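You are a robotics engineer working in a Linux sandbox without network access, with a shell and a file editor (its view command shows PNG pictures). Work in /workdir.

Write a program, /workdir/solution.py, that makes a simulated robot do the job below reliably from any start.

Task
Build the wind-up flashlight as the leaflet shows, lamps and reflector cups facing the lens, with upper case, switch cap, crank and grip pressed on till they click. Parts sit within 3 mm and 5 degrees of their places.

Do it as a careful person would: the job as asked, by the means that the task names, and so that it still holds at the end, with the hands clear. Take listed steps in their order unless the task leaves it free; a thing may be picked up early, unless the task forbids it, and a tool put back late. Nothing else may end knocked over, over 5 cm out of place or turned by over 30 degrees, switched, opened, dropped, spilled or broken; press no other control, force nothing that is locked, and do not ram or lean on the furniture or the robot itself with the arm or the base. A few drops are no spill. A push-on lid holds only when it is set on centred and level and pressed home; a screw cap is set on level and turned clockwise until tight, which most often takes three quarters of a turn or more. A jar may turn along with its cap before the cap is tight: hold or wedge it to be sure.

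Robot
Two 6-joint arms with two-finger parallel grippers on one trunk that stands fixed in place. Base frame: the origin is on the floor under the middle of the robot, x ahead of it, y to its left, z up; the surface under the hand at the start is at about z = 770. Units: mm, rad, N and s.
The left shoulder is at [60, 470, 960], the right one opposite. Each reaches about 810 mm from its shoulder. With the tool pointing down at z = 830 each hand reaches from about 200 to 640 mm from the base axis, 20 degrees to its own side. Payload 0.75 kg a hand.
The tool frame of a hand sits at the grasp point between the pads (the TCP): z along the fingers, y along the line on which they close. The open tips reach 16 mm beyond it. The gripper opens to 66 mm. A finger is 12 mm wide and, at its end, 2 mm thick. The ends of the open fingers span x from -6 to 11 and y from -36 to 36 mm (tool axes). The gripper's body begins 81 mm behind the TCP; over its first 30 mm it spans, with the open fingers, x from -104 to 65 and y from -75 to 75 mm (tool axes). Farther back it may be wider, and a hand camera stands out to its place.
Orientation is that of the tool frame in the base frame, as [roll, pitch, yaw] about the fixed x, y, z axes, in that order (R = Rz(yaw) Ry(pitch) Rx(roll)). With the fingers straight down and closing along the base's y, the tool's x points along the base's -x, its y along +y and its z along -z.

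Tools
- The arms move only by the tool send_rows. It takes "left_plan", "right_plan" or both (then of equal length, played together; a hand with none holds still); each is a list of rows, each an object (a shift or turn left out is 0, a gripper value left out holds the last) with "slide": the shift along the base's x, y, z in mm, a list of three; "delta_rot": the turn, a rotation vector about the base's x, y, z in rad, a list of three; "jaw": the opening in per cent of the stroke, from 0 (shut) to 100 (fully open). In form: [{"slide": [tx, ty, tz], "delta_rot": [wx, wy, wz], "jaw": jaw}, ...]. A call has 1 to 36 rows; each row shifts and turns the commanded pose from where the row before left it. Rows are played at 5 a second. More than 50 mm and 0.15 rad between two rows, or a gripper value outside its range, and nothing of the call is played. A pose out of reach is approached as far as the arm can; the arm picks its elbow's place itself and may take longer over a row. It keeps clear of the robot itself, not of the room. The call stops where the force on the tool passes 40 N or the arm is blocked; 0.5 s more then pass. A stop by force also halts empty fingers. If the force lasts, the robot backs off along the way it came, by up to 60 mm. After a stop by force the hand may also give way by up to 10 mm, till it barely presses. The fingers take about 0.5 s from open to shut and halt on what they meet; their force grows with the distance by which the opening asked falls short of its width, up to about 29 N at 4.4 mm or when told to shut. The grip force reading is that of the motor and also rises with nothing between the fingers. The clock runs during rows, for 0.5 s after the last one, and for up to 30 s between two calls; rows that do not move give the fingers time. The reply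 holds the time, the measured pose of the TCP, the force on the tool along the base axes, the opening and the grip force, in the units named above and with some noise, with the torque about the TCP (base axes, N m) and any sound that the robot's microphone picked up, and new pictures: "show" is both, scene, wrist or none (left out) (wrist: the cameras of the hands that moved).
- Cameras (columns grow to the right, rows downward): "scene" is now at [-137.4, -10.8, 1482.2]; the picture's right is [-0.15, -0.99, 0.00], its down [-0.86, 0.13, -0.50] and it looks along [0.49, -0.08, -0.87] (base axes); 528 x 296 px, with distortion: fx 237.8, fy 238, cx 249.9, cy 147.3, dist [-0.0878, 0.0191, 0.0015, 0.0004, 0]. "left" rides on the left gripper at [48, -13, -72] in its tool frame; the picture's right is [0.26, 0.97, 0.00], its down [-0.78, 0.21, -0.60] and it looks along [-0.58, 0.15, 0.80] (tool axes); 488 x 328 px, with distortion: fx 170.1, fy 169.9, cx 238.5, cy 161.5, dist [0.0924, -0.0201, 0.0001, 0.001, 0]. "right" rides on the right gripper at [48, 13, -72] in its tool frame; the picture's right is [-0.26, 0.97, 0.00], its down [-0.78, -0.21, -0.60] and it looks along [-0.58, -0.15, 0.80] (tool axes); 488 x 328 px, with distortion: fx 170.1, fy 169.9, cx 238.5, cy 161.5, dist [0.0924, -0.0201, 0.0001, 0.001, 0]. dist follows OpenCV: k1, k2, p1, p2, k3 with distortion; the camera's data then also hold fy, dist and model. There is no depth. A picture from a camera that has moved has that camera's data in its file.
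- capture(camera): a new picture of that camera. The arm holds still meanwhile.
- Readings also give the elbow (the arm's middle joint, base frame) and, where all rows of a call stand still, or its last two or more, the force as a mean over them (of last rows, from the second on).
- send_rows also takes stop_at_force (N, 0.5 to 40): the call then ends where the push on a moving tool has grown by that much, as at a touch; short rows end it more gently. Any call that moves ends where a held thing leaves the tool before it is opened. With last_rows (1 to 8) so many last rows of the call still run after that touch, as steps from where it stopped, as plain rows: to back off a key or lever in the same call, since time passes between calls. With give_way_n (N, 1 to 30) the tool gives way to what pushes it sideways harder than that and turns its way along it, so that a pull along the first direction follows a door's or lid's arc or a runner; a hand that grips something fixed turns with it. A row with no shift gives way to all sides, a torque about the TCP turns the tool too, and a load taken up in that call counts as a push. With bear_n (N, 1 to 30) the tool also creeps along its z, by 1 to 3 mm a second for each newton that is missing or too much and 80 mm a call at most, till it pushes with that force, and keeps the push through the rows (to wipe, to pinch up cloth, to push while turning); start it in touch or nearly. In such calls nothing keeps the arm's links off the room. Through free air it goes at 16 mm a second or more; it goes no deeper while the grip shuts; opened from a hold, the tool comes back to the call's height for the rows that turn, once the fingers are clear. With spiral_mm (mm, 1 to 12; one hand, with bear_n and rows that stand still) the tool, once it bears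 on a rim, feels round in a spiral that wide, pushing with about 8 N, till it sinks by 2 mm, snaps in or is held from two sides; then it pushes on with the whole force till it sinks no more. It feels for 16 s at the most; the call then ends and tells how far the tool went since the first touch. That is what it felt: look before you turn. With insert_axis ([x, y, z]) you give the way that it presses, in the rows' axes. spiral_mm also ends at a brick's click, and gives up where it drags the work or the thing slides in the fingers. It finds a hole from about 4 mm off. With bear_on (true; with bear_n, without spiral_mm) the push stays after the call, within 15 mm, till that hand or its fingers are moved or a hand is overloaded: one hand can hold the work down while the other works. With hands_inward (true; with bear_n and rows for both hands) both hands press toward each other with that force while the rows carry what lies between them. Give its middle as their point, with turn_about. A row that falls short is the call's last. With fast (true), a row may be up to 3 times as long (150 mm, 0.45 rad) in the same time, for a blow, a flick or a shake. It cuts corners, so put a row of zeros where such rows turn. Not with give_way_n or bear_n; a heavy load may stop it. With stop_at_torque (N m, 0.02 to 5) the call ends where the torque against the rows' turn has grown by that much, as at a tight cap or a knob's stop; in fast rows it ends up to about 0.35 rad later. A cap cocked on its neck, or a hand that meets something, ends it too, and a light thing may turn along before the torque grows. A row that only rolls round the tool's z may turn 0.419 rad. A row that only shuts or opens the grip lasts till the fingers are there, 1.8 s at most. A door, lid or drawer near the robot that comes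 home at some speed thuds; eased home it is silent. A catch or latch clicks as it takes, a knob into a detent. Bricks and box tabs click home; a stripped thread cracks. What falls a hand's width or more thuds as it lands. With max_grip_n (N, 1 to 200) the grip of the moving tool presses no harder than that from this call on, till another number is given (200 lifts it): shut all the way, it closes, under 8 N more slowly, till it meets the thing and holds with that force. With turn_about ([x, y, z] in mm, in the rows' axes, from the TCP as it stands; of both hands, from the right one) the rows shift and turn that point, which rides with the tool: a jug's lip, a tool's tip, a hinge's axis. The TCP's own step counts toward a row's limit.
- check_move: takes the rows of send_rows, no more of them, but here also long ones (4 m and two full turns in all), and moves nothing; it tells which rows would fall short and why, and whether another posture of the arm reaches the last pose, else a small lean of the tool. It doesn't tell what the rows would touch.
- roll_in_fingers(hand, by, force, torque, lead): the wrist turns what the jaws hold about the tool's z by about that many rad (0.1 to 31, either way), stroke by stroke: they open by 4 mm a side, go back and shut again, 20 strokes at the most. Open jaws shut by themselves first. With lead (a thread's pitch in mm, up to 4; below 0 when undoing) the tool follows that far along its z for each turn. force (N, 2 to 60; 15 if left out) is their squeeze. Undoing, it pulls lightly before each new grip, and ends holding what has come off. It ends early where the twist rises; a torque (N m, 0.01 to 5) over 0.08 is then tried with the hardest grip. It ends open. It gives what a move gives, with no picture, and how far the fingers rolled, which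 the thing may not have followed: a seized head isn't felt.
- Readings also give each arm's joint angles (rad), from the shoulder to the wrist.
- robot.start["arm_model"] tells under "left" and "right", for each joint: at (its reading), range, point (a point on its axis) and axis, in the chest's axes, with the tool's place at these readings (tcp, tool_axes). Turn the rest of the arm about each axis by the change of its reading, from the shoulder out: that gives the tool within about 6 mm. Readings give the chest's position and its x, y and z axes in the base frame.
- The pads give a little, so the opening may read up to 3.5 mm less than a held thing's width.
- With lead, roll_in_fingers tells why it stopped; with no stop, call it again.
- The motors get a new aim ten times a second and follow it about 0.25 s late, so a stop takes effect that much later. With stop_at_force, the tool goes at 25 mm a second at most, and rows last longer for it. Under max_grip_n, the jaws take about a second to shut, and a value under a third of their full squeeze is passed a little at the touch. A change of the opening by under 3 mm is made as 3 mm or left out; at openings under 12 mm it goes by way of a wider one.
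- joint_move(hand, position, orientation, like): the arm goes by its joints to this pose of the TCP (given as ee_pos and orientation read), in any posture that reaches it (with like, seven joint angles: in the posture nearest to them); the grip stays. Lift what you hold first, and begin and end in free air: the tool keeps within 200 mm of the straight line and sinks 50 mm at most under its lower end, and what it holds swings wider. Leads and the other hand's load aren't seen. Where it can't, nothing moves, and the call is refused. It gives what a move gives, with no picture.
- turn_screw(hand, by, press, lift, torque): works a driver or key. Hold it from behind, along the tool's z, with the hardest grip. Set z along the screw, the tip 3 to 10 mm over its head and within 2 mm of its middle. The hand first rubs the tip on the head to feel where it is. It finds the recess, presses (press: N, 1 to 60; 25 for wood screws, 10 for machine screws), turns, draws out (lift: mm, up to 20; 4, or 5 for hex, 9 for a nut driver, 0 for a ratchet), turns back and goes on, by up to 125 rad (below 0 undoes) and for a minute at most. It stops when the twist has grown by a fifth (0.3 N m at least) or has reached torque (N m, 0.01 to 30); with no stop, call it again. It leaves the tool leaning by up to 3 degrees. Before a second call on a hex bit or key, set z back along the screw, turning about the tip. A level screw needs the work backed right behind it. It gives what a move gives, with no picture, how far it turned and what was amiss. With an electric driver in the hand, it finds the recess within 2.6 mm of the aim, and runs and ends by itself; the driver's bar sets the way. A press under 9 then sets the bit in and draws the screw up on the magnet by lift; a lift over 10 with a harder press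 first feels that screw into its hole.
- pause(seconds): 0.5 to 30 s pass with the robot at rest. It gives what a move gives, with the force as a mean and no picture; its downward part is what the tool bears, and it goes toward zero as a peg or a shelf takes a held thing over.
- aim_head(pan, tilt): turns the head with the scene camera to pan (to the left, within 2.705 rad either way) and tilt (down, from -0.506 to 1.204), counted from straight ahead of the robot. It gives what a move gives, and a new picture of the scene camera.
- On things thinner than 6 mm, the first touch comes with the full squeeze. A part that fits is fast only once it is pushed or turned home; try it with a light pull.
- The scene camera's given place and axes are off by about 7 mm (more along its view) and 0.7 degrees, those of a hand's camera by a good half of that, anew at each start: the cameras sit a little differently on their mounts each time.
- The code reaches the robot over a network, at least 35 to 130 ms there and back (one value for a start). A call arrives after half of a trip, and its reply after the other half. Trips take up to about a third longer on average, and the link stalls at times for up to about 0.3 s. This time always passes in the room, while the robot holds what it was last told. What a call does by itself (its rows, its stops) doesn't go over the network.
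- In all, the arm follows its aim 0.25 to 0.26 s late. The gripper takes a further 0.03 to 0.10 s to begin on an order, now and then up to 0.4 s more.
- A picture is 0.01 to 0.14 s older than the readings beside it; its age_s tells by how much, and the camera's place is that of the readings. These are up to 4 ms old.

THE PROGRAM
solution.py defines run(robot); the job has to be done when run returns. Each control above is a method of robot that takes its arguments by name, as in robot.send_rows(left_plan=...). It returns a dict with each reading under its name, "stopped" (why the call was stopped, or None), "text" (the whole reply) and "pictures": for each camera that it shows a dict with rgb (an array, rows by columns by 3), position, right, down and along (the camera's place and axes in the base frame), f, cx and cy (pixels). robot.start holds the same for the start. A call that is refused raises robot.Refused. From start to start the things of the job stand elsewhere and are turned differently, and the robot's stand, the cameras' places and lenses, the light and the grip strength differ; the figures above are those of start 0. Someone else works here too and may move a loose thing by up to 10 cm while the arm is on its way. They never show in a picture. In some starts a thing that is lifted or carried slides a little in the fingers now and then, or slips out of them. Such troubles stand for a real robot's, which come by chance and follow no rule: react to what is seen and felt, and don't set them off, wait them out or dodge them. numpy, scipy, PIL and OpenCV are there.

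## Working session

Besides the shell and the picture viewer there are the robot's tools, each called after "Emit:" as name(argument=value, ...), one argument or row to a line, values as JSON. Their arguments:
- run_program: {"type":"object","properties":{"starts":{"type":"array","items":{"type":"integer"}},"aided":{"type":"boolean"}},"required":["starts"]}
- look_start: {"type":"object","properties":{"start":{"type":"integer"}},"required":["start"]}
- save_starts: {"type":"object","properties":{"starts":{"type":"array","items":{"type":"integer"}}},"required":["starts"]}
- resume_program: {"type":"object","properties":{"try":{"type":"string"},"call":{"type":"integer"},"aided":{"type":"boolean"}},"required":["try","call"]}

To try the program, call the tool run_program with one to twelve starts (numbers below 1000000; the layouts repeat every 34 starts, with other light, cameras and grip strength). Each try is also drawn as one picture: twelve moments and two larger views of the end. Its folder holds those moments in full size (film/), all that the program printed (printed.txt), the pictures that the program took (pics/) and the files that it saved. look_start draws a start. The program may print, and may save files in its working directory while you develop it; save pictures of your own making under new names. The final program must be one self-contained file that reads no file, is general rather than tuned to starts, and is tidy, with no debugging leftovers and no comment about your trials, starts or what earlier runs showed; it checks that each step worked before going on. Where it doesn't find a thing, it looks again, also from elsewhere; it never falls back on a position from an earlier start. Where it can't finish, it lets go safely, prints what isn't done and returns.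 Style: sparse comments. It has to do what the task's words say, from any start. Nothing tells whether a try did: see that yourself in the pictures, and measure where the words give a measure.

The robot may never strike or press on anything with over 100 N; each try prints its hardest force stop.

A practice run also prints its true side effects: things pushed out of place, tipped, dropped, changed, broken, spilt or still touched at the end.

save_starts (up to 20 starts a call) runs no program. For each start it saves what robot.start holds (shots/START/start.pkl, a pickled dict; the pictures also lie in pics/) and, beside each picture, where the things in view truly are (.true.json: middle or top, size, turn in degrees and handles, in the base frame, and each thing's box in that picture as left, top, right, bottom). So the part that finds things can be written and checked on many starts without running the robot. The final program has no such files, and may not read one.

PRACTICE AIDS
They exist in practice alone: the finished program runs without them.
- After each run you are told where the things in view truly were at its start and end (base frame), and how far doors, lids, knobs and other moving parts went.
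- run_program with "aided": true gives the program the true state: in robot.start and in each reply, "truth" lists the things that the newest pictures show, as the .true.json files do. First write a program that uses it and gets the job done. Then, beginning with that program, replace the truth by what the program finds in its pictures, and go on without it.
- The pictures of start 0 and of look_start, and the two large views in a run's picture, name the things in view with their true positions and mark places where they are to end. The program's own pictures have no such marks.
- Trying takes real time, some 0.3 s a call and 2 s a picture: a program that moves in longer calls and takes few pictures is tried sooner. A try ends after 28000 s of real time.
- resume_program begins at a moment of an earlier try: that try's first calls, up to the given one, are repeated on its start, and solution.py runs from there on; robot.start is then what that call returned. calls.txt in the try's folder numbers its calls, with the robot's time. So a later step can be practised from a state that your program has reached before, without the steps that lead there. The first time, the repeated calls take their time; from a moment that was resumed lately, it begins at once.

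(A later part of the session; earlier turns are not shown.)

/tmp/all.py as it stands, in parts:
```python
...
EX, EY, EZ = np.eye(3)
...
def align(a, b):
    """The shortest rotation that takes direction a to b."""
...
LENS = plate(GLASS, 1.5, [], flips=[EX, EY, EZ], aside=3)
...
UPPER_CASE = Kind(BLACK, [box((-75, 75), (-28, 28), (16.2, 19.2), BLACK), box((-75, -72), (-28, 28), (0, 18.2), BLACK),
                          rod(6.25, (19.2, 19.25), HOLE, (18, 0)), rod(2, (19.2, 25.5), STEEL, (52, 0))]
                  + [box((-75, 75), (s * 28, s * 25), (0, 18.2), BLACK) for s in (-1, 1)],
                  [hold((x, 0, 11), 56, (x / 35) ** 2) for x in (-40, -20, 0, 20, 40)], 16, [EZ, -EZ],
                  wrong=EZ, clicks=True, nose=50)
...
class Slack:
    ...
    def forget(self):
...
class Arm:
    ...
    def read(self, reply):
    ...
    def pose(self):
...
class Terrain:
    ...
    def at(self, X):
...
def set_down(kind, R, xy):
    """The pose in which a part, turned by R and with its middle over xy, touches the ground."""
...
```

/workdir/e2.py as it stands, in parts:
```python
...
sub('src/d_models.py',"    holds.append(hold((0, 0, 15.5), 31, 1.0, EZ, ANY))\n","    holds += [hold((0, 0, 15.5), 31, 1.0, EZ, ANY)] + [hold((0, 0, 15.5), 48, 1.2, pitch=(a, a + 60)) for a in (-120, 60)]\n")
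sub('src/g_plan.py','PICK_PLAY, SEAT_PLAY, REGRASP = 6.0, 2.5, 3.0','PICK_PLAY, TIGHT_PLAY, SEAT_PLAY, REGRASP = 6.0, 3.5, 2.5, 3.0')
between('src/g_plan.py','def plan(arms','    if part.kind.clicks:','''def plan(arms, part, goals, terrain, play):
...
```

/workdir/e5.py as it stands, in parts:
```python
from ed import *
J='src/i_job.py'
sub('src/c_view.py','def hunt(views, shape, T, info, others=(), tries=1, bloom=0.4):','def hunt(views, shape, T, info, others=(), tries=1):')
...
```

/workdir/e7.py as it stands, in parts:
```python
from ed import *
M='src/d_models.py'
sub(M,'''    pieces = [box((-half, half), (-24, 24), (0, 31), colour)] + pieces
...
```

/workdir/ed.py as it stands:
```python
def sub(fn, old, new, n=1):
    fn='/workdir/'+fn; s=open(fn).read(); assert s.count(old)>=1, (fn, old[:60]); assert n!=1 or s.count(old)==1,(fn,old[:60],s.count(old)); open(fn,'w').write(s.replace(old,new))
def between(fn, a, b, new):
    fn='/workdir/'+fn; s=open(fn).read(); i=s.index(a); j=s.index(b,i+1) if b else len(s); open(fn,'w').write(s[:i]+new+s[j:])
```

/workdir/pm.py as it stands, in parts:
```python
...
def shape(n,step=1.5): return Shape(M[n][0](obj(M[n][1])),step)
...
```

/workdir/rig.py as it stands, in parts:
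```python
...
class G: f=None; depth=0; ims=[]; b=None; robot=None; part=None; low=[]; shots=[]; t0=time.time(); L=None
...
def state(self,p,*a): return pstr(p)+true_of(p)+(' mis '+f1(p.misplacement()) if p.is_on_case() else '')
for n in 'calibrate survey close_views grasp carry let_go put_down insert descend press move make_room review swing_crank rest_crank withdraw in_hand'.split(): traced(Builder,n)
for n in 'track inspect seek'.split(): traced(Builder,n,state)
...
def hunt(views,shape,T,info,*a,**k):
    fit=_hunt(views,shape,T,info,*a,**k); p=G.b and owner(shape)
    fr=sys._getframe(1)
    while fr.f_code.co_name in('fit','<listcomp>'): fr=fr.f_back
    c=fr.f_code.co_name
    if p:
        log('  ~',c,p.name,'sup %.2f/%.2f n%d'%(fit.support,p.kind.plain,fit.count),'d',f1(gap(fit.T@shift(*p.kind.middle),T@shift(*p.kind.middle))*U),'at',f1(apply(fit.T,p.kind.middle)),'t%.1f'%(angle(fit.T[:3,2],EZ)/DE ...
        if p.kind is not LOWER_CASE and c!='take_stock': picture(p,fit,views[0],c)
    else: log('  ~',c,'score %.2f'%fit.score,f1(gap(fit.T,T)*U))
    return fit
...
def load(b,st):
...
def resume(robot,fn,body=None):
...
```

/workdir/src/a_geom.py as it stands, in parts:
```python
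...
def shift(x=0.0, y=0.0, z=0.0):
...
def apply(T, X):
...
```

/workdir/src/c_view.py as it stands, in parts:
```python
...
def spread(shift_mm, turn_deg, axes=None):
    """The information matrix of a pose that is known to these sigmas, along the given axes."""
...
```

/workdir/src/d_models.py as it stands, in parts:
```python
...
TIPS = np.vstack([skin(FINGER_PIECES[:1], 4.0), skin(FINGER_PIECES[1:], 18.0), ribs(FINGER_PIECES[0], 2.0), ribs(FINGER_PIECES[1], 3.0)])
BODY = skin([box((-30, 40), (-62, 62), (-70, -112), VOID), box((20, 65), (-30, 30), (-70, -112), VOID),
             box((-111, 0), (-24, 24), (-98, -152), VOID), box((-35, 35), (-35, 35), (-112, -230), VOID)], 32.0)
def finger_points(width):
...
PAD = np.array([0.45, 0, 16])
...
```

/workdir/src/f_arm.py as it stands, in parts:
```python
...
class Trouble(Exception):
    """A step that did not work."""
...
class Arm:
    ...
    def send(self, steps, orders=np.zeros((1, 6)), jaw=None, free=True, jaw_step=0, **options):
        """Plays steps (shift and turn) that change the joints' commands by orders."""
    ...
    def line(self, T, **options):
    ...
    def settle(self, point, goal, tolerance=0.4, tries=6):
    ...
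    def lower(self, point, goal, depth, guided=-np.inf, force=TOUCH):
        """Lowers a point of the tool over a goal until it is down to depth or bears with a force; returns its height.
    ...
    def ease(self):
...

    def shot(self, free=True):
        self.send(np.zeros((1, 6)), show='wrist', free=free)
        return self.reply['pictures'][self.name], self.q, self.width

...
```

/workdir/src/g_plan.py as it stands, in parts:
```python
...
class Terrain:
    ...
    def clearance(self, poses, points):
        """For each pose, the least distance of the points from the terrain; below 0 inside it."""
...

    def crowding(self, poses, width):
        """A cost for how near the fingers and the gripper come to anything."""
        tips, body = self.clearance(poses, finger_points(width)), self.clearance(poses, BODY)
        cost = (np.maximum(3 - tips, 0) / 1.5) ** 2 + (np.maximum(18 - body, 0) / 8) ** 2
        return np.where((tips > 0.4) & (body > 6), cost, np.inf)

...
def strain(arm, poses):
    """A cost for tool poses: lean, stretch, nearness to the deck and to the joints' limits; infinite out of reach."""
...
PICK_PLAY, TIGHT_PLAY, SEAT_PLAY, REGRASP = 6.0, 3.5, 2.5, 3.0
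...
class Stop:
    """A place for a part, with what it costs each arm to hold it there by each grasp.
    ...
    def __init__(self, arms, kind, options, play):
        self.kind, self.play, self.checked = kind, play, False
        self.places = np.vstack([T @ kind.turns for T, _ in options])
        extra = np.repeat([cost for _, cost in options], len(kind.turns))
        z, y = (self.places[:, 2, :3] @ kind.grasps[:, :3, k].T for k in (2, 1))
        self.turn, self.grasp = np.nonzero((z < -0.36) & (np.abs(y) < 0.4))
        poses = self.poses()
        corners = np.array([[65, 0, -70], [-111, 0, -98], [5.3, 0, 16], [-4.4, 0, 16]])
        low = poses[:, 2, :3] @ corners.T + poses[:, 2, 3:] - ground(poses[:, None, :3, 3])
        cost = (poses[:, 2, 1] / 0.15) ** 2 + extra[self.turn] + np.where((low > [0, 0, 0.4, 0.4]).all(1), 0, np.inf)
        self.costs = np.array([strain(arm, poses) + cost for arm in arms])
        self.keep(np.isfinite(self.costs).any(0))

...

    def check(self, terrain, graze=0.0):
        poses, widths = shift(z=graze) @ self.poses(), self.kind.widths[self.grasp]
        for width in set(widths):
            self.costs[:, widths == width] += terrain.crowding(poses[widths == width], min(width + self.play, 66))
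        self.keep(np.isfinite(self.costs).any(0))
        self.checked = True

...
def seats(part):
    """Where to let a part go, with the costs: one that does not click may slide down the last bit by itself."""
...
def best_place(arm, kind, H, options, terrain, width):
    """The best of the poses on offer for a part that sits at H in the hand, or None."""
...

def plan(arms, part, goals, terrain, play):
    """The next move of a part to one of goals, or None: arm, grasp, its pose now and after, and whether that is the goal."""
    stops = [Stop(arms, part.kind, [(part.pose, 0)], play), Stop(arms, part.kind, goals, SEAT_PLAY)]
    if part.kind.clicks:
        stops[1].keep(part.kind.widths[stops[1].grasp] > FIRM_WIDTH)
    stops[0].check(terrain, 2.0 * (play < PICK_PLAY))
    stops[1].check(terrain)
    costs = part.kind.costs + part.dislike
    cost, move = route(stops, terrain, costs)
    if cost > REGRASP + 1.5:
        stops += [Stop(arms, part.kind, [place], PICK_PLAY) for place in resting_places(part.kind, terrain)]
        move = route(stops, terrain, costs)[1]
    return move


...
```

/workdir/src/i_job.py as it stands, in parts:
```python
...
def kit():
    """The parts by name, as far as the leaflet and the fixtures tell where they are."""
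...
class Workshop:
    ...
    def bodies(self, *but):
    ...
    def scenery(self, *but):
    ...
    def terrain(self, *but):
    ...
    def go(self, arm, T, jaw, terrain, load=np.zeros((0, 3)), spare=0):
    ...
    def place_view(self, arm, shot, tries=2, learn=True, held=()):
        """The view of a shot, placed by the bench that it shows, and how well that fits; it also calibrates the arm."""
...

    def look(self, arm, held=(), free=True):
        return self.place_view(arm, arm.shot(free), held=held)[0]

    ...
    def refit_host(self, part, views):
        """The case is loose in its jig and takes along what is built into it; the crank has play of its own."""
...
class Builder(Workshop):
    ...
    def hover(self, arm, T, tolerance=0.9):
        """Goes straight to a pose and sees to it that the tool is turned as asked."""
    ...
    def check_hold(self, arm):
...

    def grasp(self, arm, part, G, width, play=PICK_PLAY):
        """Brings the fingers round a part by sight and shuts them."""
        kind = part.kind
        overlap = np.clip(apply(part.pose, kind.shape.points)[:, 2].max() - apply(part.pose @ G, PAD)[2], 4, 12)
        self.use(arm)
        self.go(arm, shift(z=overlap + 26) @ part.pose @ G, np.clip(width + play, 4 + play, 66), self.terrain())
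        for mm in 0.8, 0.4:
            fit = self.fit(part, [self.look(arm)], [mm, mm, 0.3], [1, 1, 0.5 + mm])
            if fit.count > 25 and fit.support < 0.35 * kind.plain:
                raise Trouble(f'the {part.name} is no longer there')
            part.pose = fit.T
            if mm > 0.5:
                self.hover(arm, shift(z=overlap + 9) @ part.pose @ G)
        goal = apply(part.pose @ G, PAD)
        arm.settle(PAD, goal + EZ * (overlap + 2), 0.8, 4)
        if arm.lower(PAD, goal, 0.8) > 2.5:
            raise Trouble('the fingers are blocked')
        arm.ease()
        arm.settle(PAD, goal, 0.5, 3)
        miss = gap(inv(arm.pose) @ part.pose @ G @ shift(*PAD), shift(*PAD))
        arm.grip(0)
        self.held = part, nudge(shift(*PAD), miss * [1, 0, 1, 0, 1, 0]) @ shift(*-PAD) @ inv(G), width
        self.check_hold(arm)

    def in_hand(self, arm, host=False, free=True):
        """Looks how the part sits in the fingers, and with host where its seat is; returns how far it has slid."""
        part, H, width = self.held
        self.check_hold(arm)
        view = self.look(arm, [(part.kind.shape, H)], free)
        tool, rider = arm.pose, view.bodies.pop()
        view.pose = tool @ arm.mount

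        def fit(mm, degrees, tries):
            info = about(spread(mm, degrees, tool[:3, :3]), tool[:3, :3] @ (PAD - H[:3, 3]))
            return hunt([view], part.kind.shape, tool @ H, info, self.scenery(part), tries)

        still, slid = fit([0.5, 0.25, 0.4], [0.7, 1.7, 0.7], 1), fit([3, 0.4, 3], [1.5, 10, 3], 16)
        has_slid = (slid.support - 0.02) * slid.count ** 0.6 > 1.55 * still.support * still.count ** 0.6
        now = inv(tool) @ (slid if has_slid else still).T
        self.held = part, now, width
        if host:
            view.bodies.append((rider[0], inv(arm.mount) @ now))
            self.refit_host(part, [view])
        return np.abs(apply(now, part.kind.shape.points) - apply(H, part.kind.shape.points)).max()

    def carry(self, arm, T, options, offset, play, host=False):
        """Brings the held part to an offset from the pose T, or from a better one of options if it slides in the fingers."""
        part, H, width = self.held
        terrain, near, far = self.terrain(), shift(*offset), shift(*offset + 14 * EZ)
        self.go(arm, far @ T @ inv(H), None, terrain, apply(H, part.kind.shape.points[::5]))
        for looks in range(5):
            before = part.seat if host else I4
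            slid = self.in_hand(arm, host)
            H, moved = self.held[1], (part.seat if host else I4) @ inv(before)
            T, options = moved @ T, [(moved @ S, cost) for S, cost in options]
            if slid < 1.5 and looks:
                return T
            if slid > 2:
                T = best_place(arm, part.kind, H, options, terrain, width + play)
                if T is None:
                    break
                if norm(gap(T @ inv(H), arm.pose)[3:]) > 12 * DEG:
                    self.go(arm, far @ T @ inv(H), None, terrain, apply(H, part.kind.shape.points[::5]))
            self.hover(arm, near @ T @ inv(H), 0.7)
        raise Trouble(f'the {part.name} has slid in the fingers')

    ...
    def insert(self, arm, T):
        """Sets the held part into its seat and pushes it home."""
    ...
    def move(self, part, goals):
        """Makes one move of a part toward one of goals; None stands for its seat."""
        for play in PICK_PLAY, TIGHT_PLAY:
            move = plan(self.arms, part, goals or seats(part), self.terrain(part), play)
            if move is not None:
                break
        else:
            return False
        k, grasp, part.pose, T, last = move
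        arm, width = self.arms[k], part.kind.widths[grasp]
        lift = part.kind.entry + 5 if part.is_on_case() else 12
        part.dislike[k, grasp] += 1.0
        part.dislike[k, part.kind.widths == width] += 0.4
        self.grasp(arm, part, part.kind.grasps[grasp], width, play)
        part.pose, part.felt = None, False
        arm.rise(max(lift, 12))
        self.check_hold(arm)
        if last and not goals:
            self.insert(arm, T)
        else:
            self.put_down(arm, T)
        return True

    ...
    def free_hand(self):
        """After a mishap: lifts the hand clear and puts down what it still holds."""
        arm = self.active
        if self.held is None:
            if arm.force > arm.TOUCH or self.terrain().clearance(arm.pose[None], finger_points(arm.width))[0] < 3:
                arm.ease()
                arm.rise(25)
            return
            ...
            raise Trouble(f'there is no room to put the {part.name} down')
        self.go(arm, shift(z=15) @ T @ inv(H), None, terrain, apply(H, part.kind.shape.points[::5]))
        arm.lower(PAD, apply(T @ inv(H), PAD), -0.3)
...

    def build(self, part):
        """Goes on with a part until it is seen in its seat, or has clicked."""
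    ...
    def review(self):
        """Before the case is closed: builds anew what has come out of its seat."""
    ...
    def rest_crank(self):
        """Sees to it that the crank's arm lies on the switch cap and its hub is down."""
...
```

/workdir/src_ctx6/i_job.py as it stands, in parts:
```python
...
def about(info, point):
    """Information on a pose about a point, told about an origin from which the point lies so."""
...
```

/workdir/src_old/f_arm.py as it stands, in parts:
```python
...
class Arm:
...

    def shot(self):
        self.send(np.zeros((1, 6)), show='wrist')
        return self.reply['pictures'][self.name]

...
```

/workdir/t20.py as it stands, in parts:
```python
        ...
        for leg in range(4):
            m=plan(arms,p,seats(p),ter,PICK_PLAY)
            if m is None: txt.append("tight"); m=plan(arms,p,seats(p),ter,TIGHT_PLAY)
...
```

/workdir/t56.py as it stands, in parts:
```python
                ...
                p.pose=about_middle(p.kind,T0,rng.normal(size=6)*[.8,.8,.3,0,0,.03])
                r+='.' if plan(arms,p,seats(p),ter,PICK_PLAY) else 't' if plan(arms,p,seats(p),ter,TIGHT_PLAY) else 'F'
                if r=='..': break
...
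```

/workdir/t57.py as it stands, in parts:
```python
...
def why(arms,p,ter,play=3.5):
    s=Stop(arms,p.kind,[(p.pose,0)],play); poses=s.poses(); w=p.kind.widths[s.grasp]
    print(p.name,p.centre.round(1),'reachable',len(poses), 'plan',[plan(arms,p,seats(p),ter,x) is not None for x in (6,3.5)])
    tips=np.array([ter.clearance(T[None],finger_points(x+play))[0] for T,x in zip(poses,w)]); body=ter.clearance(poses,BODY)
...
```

```bash
cd /workdir; cat > e8.py <<'E'
from ed import *
M='src/d_models.py'; P='src/g_plan.py'; J='src/i_job.py'
sub(M,"box((-30, 40), (-62, 62), (-70, -112), VOID), box((20, 65), (-30, 30), (-70, -112), VOID)","box((-30, 40), (-66, 66), (-78, -112), VOID), box((36, 65), (-27, 27), (-72, -112), VOID)")
sub(P,'''    def crowding(self, poses, width):
        """A cost for how near the fingers and the gripper come to anything."""
        tips, body = self.clearance(poses, finger_points(width)), self.clearance(poses, BODY)
''','''    def crowding(self, poses, width, graze=0):
        """A cost for how near the fingers and the gripper come to anything; graze: how much overlap is put up with."""
        tips, body = self.clearance(poses, finger_points(width)) + graze, self.clearance(poses, BODY) + 1.5 * graze
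''')
sub(P,'''    def check(self, terrain, graze=0.0):
        poses, widths = shift(z=graze) @ self.poses(), self.kind.widths[self.grasp]''','''    def check(self, terrain, graze=0):
        poses, widths = self.poses(), self.kind.widths[self.grasp]''')
sub(P,"min(width + self.play, 66))","min(width + self.play, 66), graze)")
sub(P,"def plan(arms, part, goals, terrain, play):","def plan(arms, part, goals, terrain, graze):")
sub(P,"[(part.pose, 0)], play), Stop(arms, part.kind, goals, SEAT_PLAY)]","[(part.pose, 0)], TIGHT_PLAY if graze else PICK_PLAY), Stop(arms, part.kind, goals, SEAT_PLAY)]")
sub(P,"stops[0].check(terrain, 2.0 * (play < PICK_PLAY))","stops[0].check(terrain, graze)")
sub(P,"[65, 0, -70]","[65, 0, -72]")
sub(J,'''        for play in PICK_PLAY, TIGHT_PLAY:
            move = plan(self.arms, part, goals or seats(part), self.terrain(part), play)''','''        for graze in 0, 0.5, 2, 4:
            move = plan(self.arms, part, goals or seats(part), self.terrain(part), graze)''')
sub(J,'part.kind.grasps[grasp], width, play)','part.kind.grasps[grasp], width, graze)')
sub(J,'def grasp(self, arm, part, G, width, play=PICK_PLAY):','def grasp(self, arm, part, G, width, graze=0):')
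sub(J,'''        kind = part.kind
        overlap =''','''        kind, play = part.kind, TIGHT_PLAY if graze else PICK_PLAY
        overlap =''')
sub(J,'''        if arm.lower(PAD, goal, 0.8) > 2.5:
            raise Trouble('the fingers are blocked')
        arm.ease()
        arm.settle(PAD, goal, 0.5, 3)
''','''        to_ground = np.ptp(apply(part.pose, kind.shape.points)[:, 2]) < 6
        if arm.lower(PAD, goal, -2.5 if to_ground else 0.8) > 2.5 + 0.6 * graze:
            raise Trouble('the fingers are blocked')
        arm.ease()
        arm.settle(PAD, np.r_[goal[:2], apply(arm.pose, PAD)[2]] if to_ground else goal, 0.5, 3)
''')
between(J,'    def in_hand(self','    def carry(self','''    def hand_view(self, arm):
        part, H, _ = self.held
        view = self.look(arm, [(part.kind.shape, H)])
        view.bodies.pop()
        view.pose = arm.pose @ arm.mount
        return view

    def fit_held(self, arm, view, H, wide=False):
        """A fit of the held part near the pose H in the hand, and its weight as evidence."""
        part, tool = self.held[0], arm.pose
        mm, degrees, tries = ([3, 0.4, 3], [1.5, 10, 3], 16) if wide else ([0.5, 0.25, 0.4], [0.7, 1.7, 0.7], 1)
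        info = about(spread(mm, degrees, tool[:3, :3]), tool[:3, :3] @ (PAD - H[:3, 3]))
        fit = hunt([view], part.kind.shape, tool @ H, info, self.scenery(part), tries)
        return inv(tool) @ fit.T, (fit.support - 0.02 * wide) * fit.count ** 0.6

    def confirms(self, arm, H, rival):
        """Whether the held part also seems to sit at H rather than at a rival pose against another background."""
        start = arm.pose
        places = np.array([shift(x, y, 25) @ start for x, y in ((0, -50), (-45, -25), (45, -25), (-50, 0), (50, 0), (0, 0))])
        arm.line(places[(strain(arm, places) + 0.5 * np.arange(len(places))).argmin()])
        view = self.hand_view(arm)
        weights = [self.fit_held(arm, view, S)[1] for S in (H, rival)]
        arm.line(shift(z=12) @ start)
        return weights[0] > 1.25 * weights[1]

    def in_hand(self, arm, host=False):
        """Looks how the part sits in the fingers, and with host where its seat is; returns how far it has slid."""
        part, H, width = self.held

        def distance(S):
            return np.abs(apply(S, part.kind.shape.points) - apply(H, part.kind.shape.points)).max()

        self.check_hold(arm)
        view = self.hand_view(arm)
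        (now, weight), (slid, slid_weight) = (self.fit_held(arm, view, H, wide) for wide in (False, True))
        if slid_weight > 1.55 * weight and (distance(slid) < 2.5 or self.confirms(arm, slid, now)):
            now = slid
        self.held = part, now, width
        if host:
            view.bodies.append((part.kind.shape, inv(arm.mount) @ now))
            self.refit_host(part, [view])
        return distance(now)

''')
sub(J,'''    def look(self, arm, held=(), free=True):
        return self.place_view(arm, arm.shot(free), held=held)[0]''','''    def look(self, arm, held=()):
        return self.place_view(arm, arm.shot(), held=held)[0]''')
sub('src/f_arm.py','''    def shot(self, free=True):
        self.send(np.zeros((1, 6)), show='wrist', free=free)''','''    def shot(self):
        self.send(np.zeros((1, 6)), show='wrist')''')
sub('t20.py','m=plan(arms,p,seats(p),ter,PICK_PLAY)','m=plan(arms,p,seats(p),ter,0)')
sub('t20.py','ter,TIGHT_PLAY)','ter,2)')
sub('t56.py',"r+='.' if plan(arms,p,seats(p),ter,PICK_PLAY) else 't' if plan(arms,p,seats(p),ter,TIGHT_PLAY) else 'F'","r+=next((c for c,g in zip('.t24',(0,.5,2,4)) if plan(arms,p,seats(p),ter,g)),'F')")
sub('t57.py','for x in (6,3.5)','for x in (0,.5,2,4)')
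sub('rig.py','withdraw in_hand','withdraw in_hand confirms')
sub('rig.py',"in('fit','<listcomp>')","in('fit','<listcomp>','<genexpr>','fit_held')")
E
python e8.py; python t57.py | grep plan; python t56.py 12,3,7,14,2,19
```

```text
second cell [ 7.1 61.1  1.2] reachable 124 plan [False, False, True, True]
switch cap [62.1 63.8 -4.6] reachable 604 plan [False, False, True, True]
crank [152.   74.5  -0.5] reachable 21 plan [True, True, True, True]
3 switch cap [63. 64. -4.] t0 .t.t.
7 second cell [ 7. 61.  2.] t0 .t.tt
```

```bash
cd /workdir; cat > e9.py <<'E'
from ed import *
J='src/i_job.py'
sub(J,'''        arm.line(places[(strain(arm, places) + 0.5 * np.arange(len(places))).argmin()])
''','''        self.convey(arm, places[(strain(arm, places) + 0.5 * np.arange(len(places))).argmin()])
''')
sub(J,'''        arm.line(shift(z=12) @ start)
''','''        self.convey(arm, shift(z=14) @ start)
        self.hover(arm, start, 0.7)
''')
sub(J,'''    def hand_view(self''','''    def convey(self, arm, T):
        part, H, _ = self.held
        self.go(arm, T, None, self.terrain(), apply(H, part.kind.shape.points[::5]))

    def hand_view(self''')
sub(J,"self.go(arm, far @ T @ inv(H), None, terrain, apply(H, part.kind.shape.points[::5]))","self.convey(arm, far @ T @ inv(H))",2)
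sub(J,"self.go(arm, shift(z=15) @ T @ inv(H), None, terrain, apply(H, part.kind.shape.points[::5]))","self.convey(arm, shift(z=15) @ T @ inv(H))")
sub(J,'''        terrain, near, far = self.terrain(), shift(*offset), shift(*offset + 14 * EZ)
''','''        near, far = shift(*offset), shift(*offset + 14 * EZ)
''')
sub(J,"T = best_place(arm, part.kind, H, options, terrain, width + play)","T = best_place(arm, part.kind, H, options, self.terrain(), width + play)")
E
python e9.py; python t57.py | cut -c1-220 | head -10; python lv.py 039_70 410 500 1 | cut -c1-200 | grep -v "^[0-9]* ~" | head -24
```

```text
second cell [ 7.1 61.1  1.2] reachable 124 plan [False, False, True, True]
  w 15 cost [10.5  inf] far 589 tips 0.8 body 3.7 z [ 0.31  0.65 -0.7 ] y [-0.91  0.42 -0.01] body [ 65.  27. -72.] [-62. -23.  23.] tip [ 11. -25. -14.] [18. 26. 22.]
  w 15 cost [7.6 inf] far 585 tips 0.6 body 3.7 z [ 0.51  0.51 -0.7 ] y [-0.71  0.71 -0.  ] body [ 36.   0. -72.] [-54.   1.  44.] tip [ 11. -23. -11.] [ 6. 27. 20.]
  w 15 cost [16.9  inf] far 591 tips 0.5 body 3.7 z [ 0.59  0.41 -0.69] y [-0.57  0.82 -0.  ] body [ 65. -27. -72.] [-64. -22.  23.] tip [ 11. -23. -11.] [ 0. 28. 20.]
  w 15 cost [7.2 inf] far 584 tips 0.7 body 3.6 z [ 0.42  0.58 -0.7 ] y [-0.82  0.57 -0.01] body [ 65.  27. -72.] [-76. -10.  23.] tip [ 11. -23. -11.] [12. 28. 20.]
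switch cap [62.1 63.8 -4.6] reachable 604 plan [False, False, True, True]
  w 14 cost [inf 7.6] far 586 tips -0.2 body 8.5 z [-0.61  0.02 -0.79] y [0.02 1.   0.  ] body [ -6.7  66.  -78. ] [124. 128.  68.] tip [ -8. -15.   7.] [72. 49. -0.]
  w 14 cost [ inf 10.1] far 591 tips -0.3 body 13.5 z [-0.49  0.1  -0.87] y [-0.19 -0.98 -0.  ] body [ 40. -66. -95.] [161. 111.  74.] tip [ 6. 13. 10.] [66. 49. -0.]
  w 14 cost [inf 6.9] far 586 tips -0.9 body 13.5 z [-0.49  0.1  -0.87] y [0.19 0.98 0.  ] body [ -6.7  66.  -78. ] [126. 118.  75.] tip [ -7. -13.  10.] [67. 49. -1.]
  w 14 cost [inf 2.9] far 574 tips -1.2 body 13.2 z [-0.6   0.12 -0.79] y [-0.19 -0.98 -0.  ] body [ 40. -66. -78.] [160. 112.  48.] tip [ 6. 13. 10.] [66. 49. -1.]
414 r lower 171.9,76.3,5.1 z 5.1|1 2.4|2 1.3|6 1.1|7 > 173.5,77.2 w53.5
417 ! grasp Trouble('the fingers are blocked')
417 ! move Trouble('the fingers are blocked')
417 PRINT reflector: the fingers are blocked
418 r ease 173.6,77.1,1.0 z 1.0|6 1.0|3 > 173.6,77.1 w53.5
431 < inspect True reflector@171.6,73.6,-3.0 t90 TRUE 172.0,73.0,-3.0 t90
431 > grasp right reflector@171.6,73.6,-3.0 t90 T(-11.0,0.0,8.6 l60) . 6.00
439 r lower 172.3,74.8,5.1 z 5.1|0 1.9|1 1.0|3 1.1|2 0.6|4 0.3|7 > 173.3,77.1 w53.5
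444 ! grasp Trouble('the fingers are blocked')
444 ! move Trouble('the fingers are blocked')
444 PRINT reflector: the fingers are blocked
445 r ease 173.4,77.1,0.3 z 0.3|6 0.3|4 > 173.5,76.9 w53.5
458 < inspect True reflector@171.6,73.7,-2.9 t90 TRUE 172.0,73.0,-3.0 t90
458 > grasp right reflector@171.6,73.7,-2.9 t90 T(-11.0,0.0,22.4 l60) . 6.00
465 r lower 172.4,74.4,3.4 z 3.4|1 1.4|2 -0.3|2 -0.6|4 -1.1|5 -1.3|6 > 172.9,77.0 w53.5
470 ! grasp Trouble('the fingers are blocked')
470 ! move Trouble('the fingers are blocked')
470 PRINT reflector: the fingers are blocked
471 r ease 173.6,76.9,-1.2 z -1.2|6 -1.2|2 > 174.0,76.9 w53.5
484 < inspect True reflector@171.8,73.7,-2.9 t90 TRUE 172.0,73.0,-3.0 t90
484 > grasp right reflector@171.8,73.7,-2.9 t90 T(-11.0,0.0,8.6 l60) . 6.00
492 r lower 172.7,73.8,2.7 z 2.7|-2 0.5|2 -2.6|1 -2.6|2 -2.7|4 -2.9|6 > 172.2,76.8 w53.5
498 r ease 172.1,76.8,-3.0 z -3.0|3 > 172.1,76.8 w53.5
```

```bash
cd /workdir; sed -i 's/part.kind.widths == width\] += 0.4/part.kind.widths == width] += 0.7/' src/i_job.py; python lv.py 039_83 482 489 2 | cut -c1-150; cat src/*.py > /tmp/all.py; python lint.py /tmp/all.py; python - <<'E'
from off import *
b=at('039_83','s8',500); p=b.kit['lens']; print(p.centre,p.pose.round(2)); t=time.time()
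m=plan(b.arms,p,seats(p),b.terrain(p),0); print(time.time()-t,m and (m[0],LENS.widths[m[1]],(m[2]@LENS.grasps[m[1]]).round(2),(m[3]@LENS.grasps[m[1]]).round(2),m[4]))
E
cat > solution.py <<'E'
import sys; sys.path.insert(0,'/workdir'); import rig
from rig import *
def body(b):
    for a in b.arms: a.read(b.robot.start); a.slack.forget()
    p=b.kit['lens']; p.pose=set_down(LENS,align(EX,EZ),np.array([72.,-133]))
    for p in b.parts:
        if not p.built:
            if p.kind is UPPER_CASE: b.review()
            b.build(p)
    b.rest_crank()
def run(robot):
    rig.G.robot=None
    st=pickle.load(open('/workdir/runs/039_start83/s8.pkl','rb')); st['calls']=487; pickle.dump(st,open('st.pkl','wb'))
    rig.resume(robot,'st.pkl',body)
E
```

```text
482 r grip 74.5,-132.7,26.2|-4,-5,1 w54.7
483 r rise 74.8,-133.0,28.4|-2,-4,-0 73.5,-131.6,34.9|-2,-3,-1 74.1,-132.0,38.7|0,1,-3 74.6,-132.6,44.3|2,5,-2 w54.7
486 > seek lens@68.5,-132.7,14.1 t29
487 r travel 82.0,-139.4,63.7|1,1,-4 w65.7
488 r shot 81.8,-139.2,64.7|0,0,-3 w65.7
488 ~ place_view score 0.49 0.7,-0.1,-0.2,-0.0,-0.1,-0.0
489 r travel 85.7,-85.4,38.0|0,2,3 w65.7
unused ['run'] []
long [532, 625, 1077]
[  72.08 -132.97    1.94] [[  -0.02   -0.     -1.     87.58]
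 [  -0.      1.     -0.   -132.96]
 [   1.      0.     -0.02    2.23]
 [   0.      0.      0.      1.  ]]
1.037386417388916 (np.int64(1), np.float64(48.0), array([[   0.72,    0.  ,   -0.69,   91.31],
       [   0.  ,   -1.  ,    0.  , -132.99],
       [  -0.69,   -0.  ,   -0.72,   16.46],
       [   0.  ,    0.  ,    0.  ,    1.  ]]), array([[-0.71, -0.  , -0.71, 85.72],
       [-0.  ,  1.  , -0.  ,  0.16],
       [ 0.71, -0.  , -0.71, 38.49],
       [ 0.  ,  0.  ,  0.  ,  1.  ]]), np.True_)
```

```bash
cd /workdir; ls; cat solution.py; wc -l src/*.py
```

```text
__pycache__
bench.pkl
boot.py
calib_bench.py
calib_bench2.py
calib_case.py
calib_finger.py
calib_parts.py
case_cal.pkl
crops.py
dev.py
e1.py
e2.py
e3.py
e4.py
e5.py
e6.py
e7.py
e8.py
e9.py
ed.py
findcase.py
kin.py
kinfit.py
layouts.json
lib0.py
lint.py
lv.py
mat.py
mont.py
off.py
pics
pm.py
rig.py
runs
shots
solution.py
src
src_032
src_035b
src_ctx6
src_old
start0
t1.py
t10.py
t11.py
t12.py
t13.py
t14.py
t15.py
t16.py
t17.py
t18.py
t19.py
t2.py
t20.py
t21.py
t22.py
t23.py
t24.py
t25.py
t26.py
t27.py
t28.py
t29.py
t3.py
t30.py
t31.py
t32.py
t33.py
t34.py
t35.py
t36.py
t37.py
t38.py
t39.py
t4.py
t40.py
t41.py
t42.py
t43.py
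t44.py
t45.py
t46.py
t47.py
t48.py
t49.py
t5.py
t50.py
t51.py
t52.py
t53.py
t54.py
t55.py
t56.py
t57.py
t6.py
t7.py
t8.py
t8b.py
t9.py
tab.py
up.py
v
views.pkl
xp.py
import sys; sys.path.insert(0,'/workdir'); import rig
from rig import *
def body(b):
    for a in b.arms: a.read(b.robot.start); a.slack.forget()
    p=b.kit['lens']; p.pose=set_down(LENS,align(EX,EZ),np.array([72.,-133]))
    for p in b.parts:
        if not p.built:
            if p.kind is UPPER_CASE: b.review()
            b.build(p)
    b.rest_crank()
def run(robot):
    rig.G.robot=None
    st=pickle.load(open('/workdir/runs/039_start83/s8.pkl','rb')); st['calls']=487; pickle.dump(st,open('st.pkl','wb'))
    rig.resume(robot,'st.pkl',body)
    84 src/a_geom.py
   126 src/b_shape.py
   292 src/c_view.py
   181 src/d_models.py
   128 src/e_kinematics.py
   232 src/f_arm.py
   264 src/g_plan.py
   244 src/h_search.py
   658 src/i_job.py
  2209 total
[ctx8] started Dec31 01:48. i_job rewritten (untested at start). harness = rig.py (logs to log.txt, ovN.png, sK.pkl)
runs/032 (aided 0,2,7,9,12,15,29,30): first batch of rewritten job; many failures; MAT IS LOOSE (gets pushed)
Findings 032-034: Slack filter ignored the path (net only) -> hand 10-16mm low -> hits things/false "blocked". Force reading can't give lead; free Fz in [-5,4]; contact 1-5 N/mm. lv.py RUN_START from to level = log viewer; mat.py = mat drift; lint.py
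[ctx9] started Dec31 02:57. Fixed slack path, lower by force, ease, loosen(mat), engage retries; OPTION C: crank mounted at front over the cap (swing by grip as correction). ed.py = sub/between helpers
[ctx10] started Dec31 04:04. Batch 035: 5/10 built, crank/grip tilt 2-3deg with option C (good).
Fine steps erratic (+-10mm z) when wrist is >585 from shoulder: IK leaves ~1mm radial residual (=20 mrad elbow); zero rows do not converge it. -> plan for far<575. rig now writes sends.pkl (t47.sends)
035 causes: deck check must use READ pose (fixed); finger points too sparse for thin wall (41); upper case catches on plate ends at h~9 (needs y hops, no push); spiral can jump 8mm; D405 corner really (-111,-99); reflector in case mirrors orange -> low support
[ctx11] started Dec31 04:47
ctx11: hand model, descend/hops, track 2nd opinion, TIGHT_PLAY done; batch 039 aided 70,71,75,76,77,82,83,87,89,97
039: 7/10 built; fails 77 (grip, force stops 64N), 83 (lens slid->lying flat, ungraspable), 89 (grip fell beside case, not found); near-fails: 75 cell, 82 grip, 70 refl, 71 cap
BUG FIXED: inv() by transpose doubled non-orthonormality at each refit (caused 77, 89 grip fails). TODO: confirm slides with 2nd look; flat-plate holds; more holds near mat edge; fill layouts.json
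```

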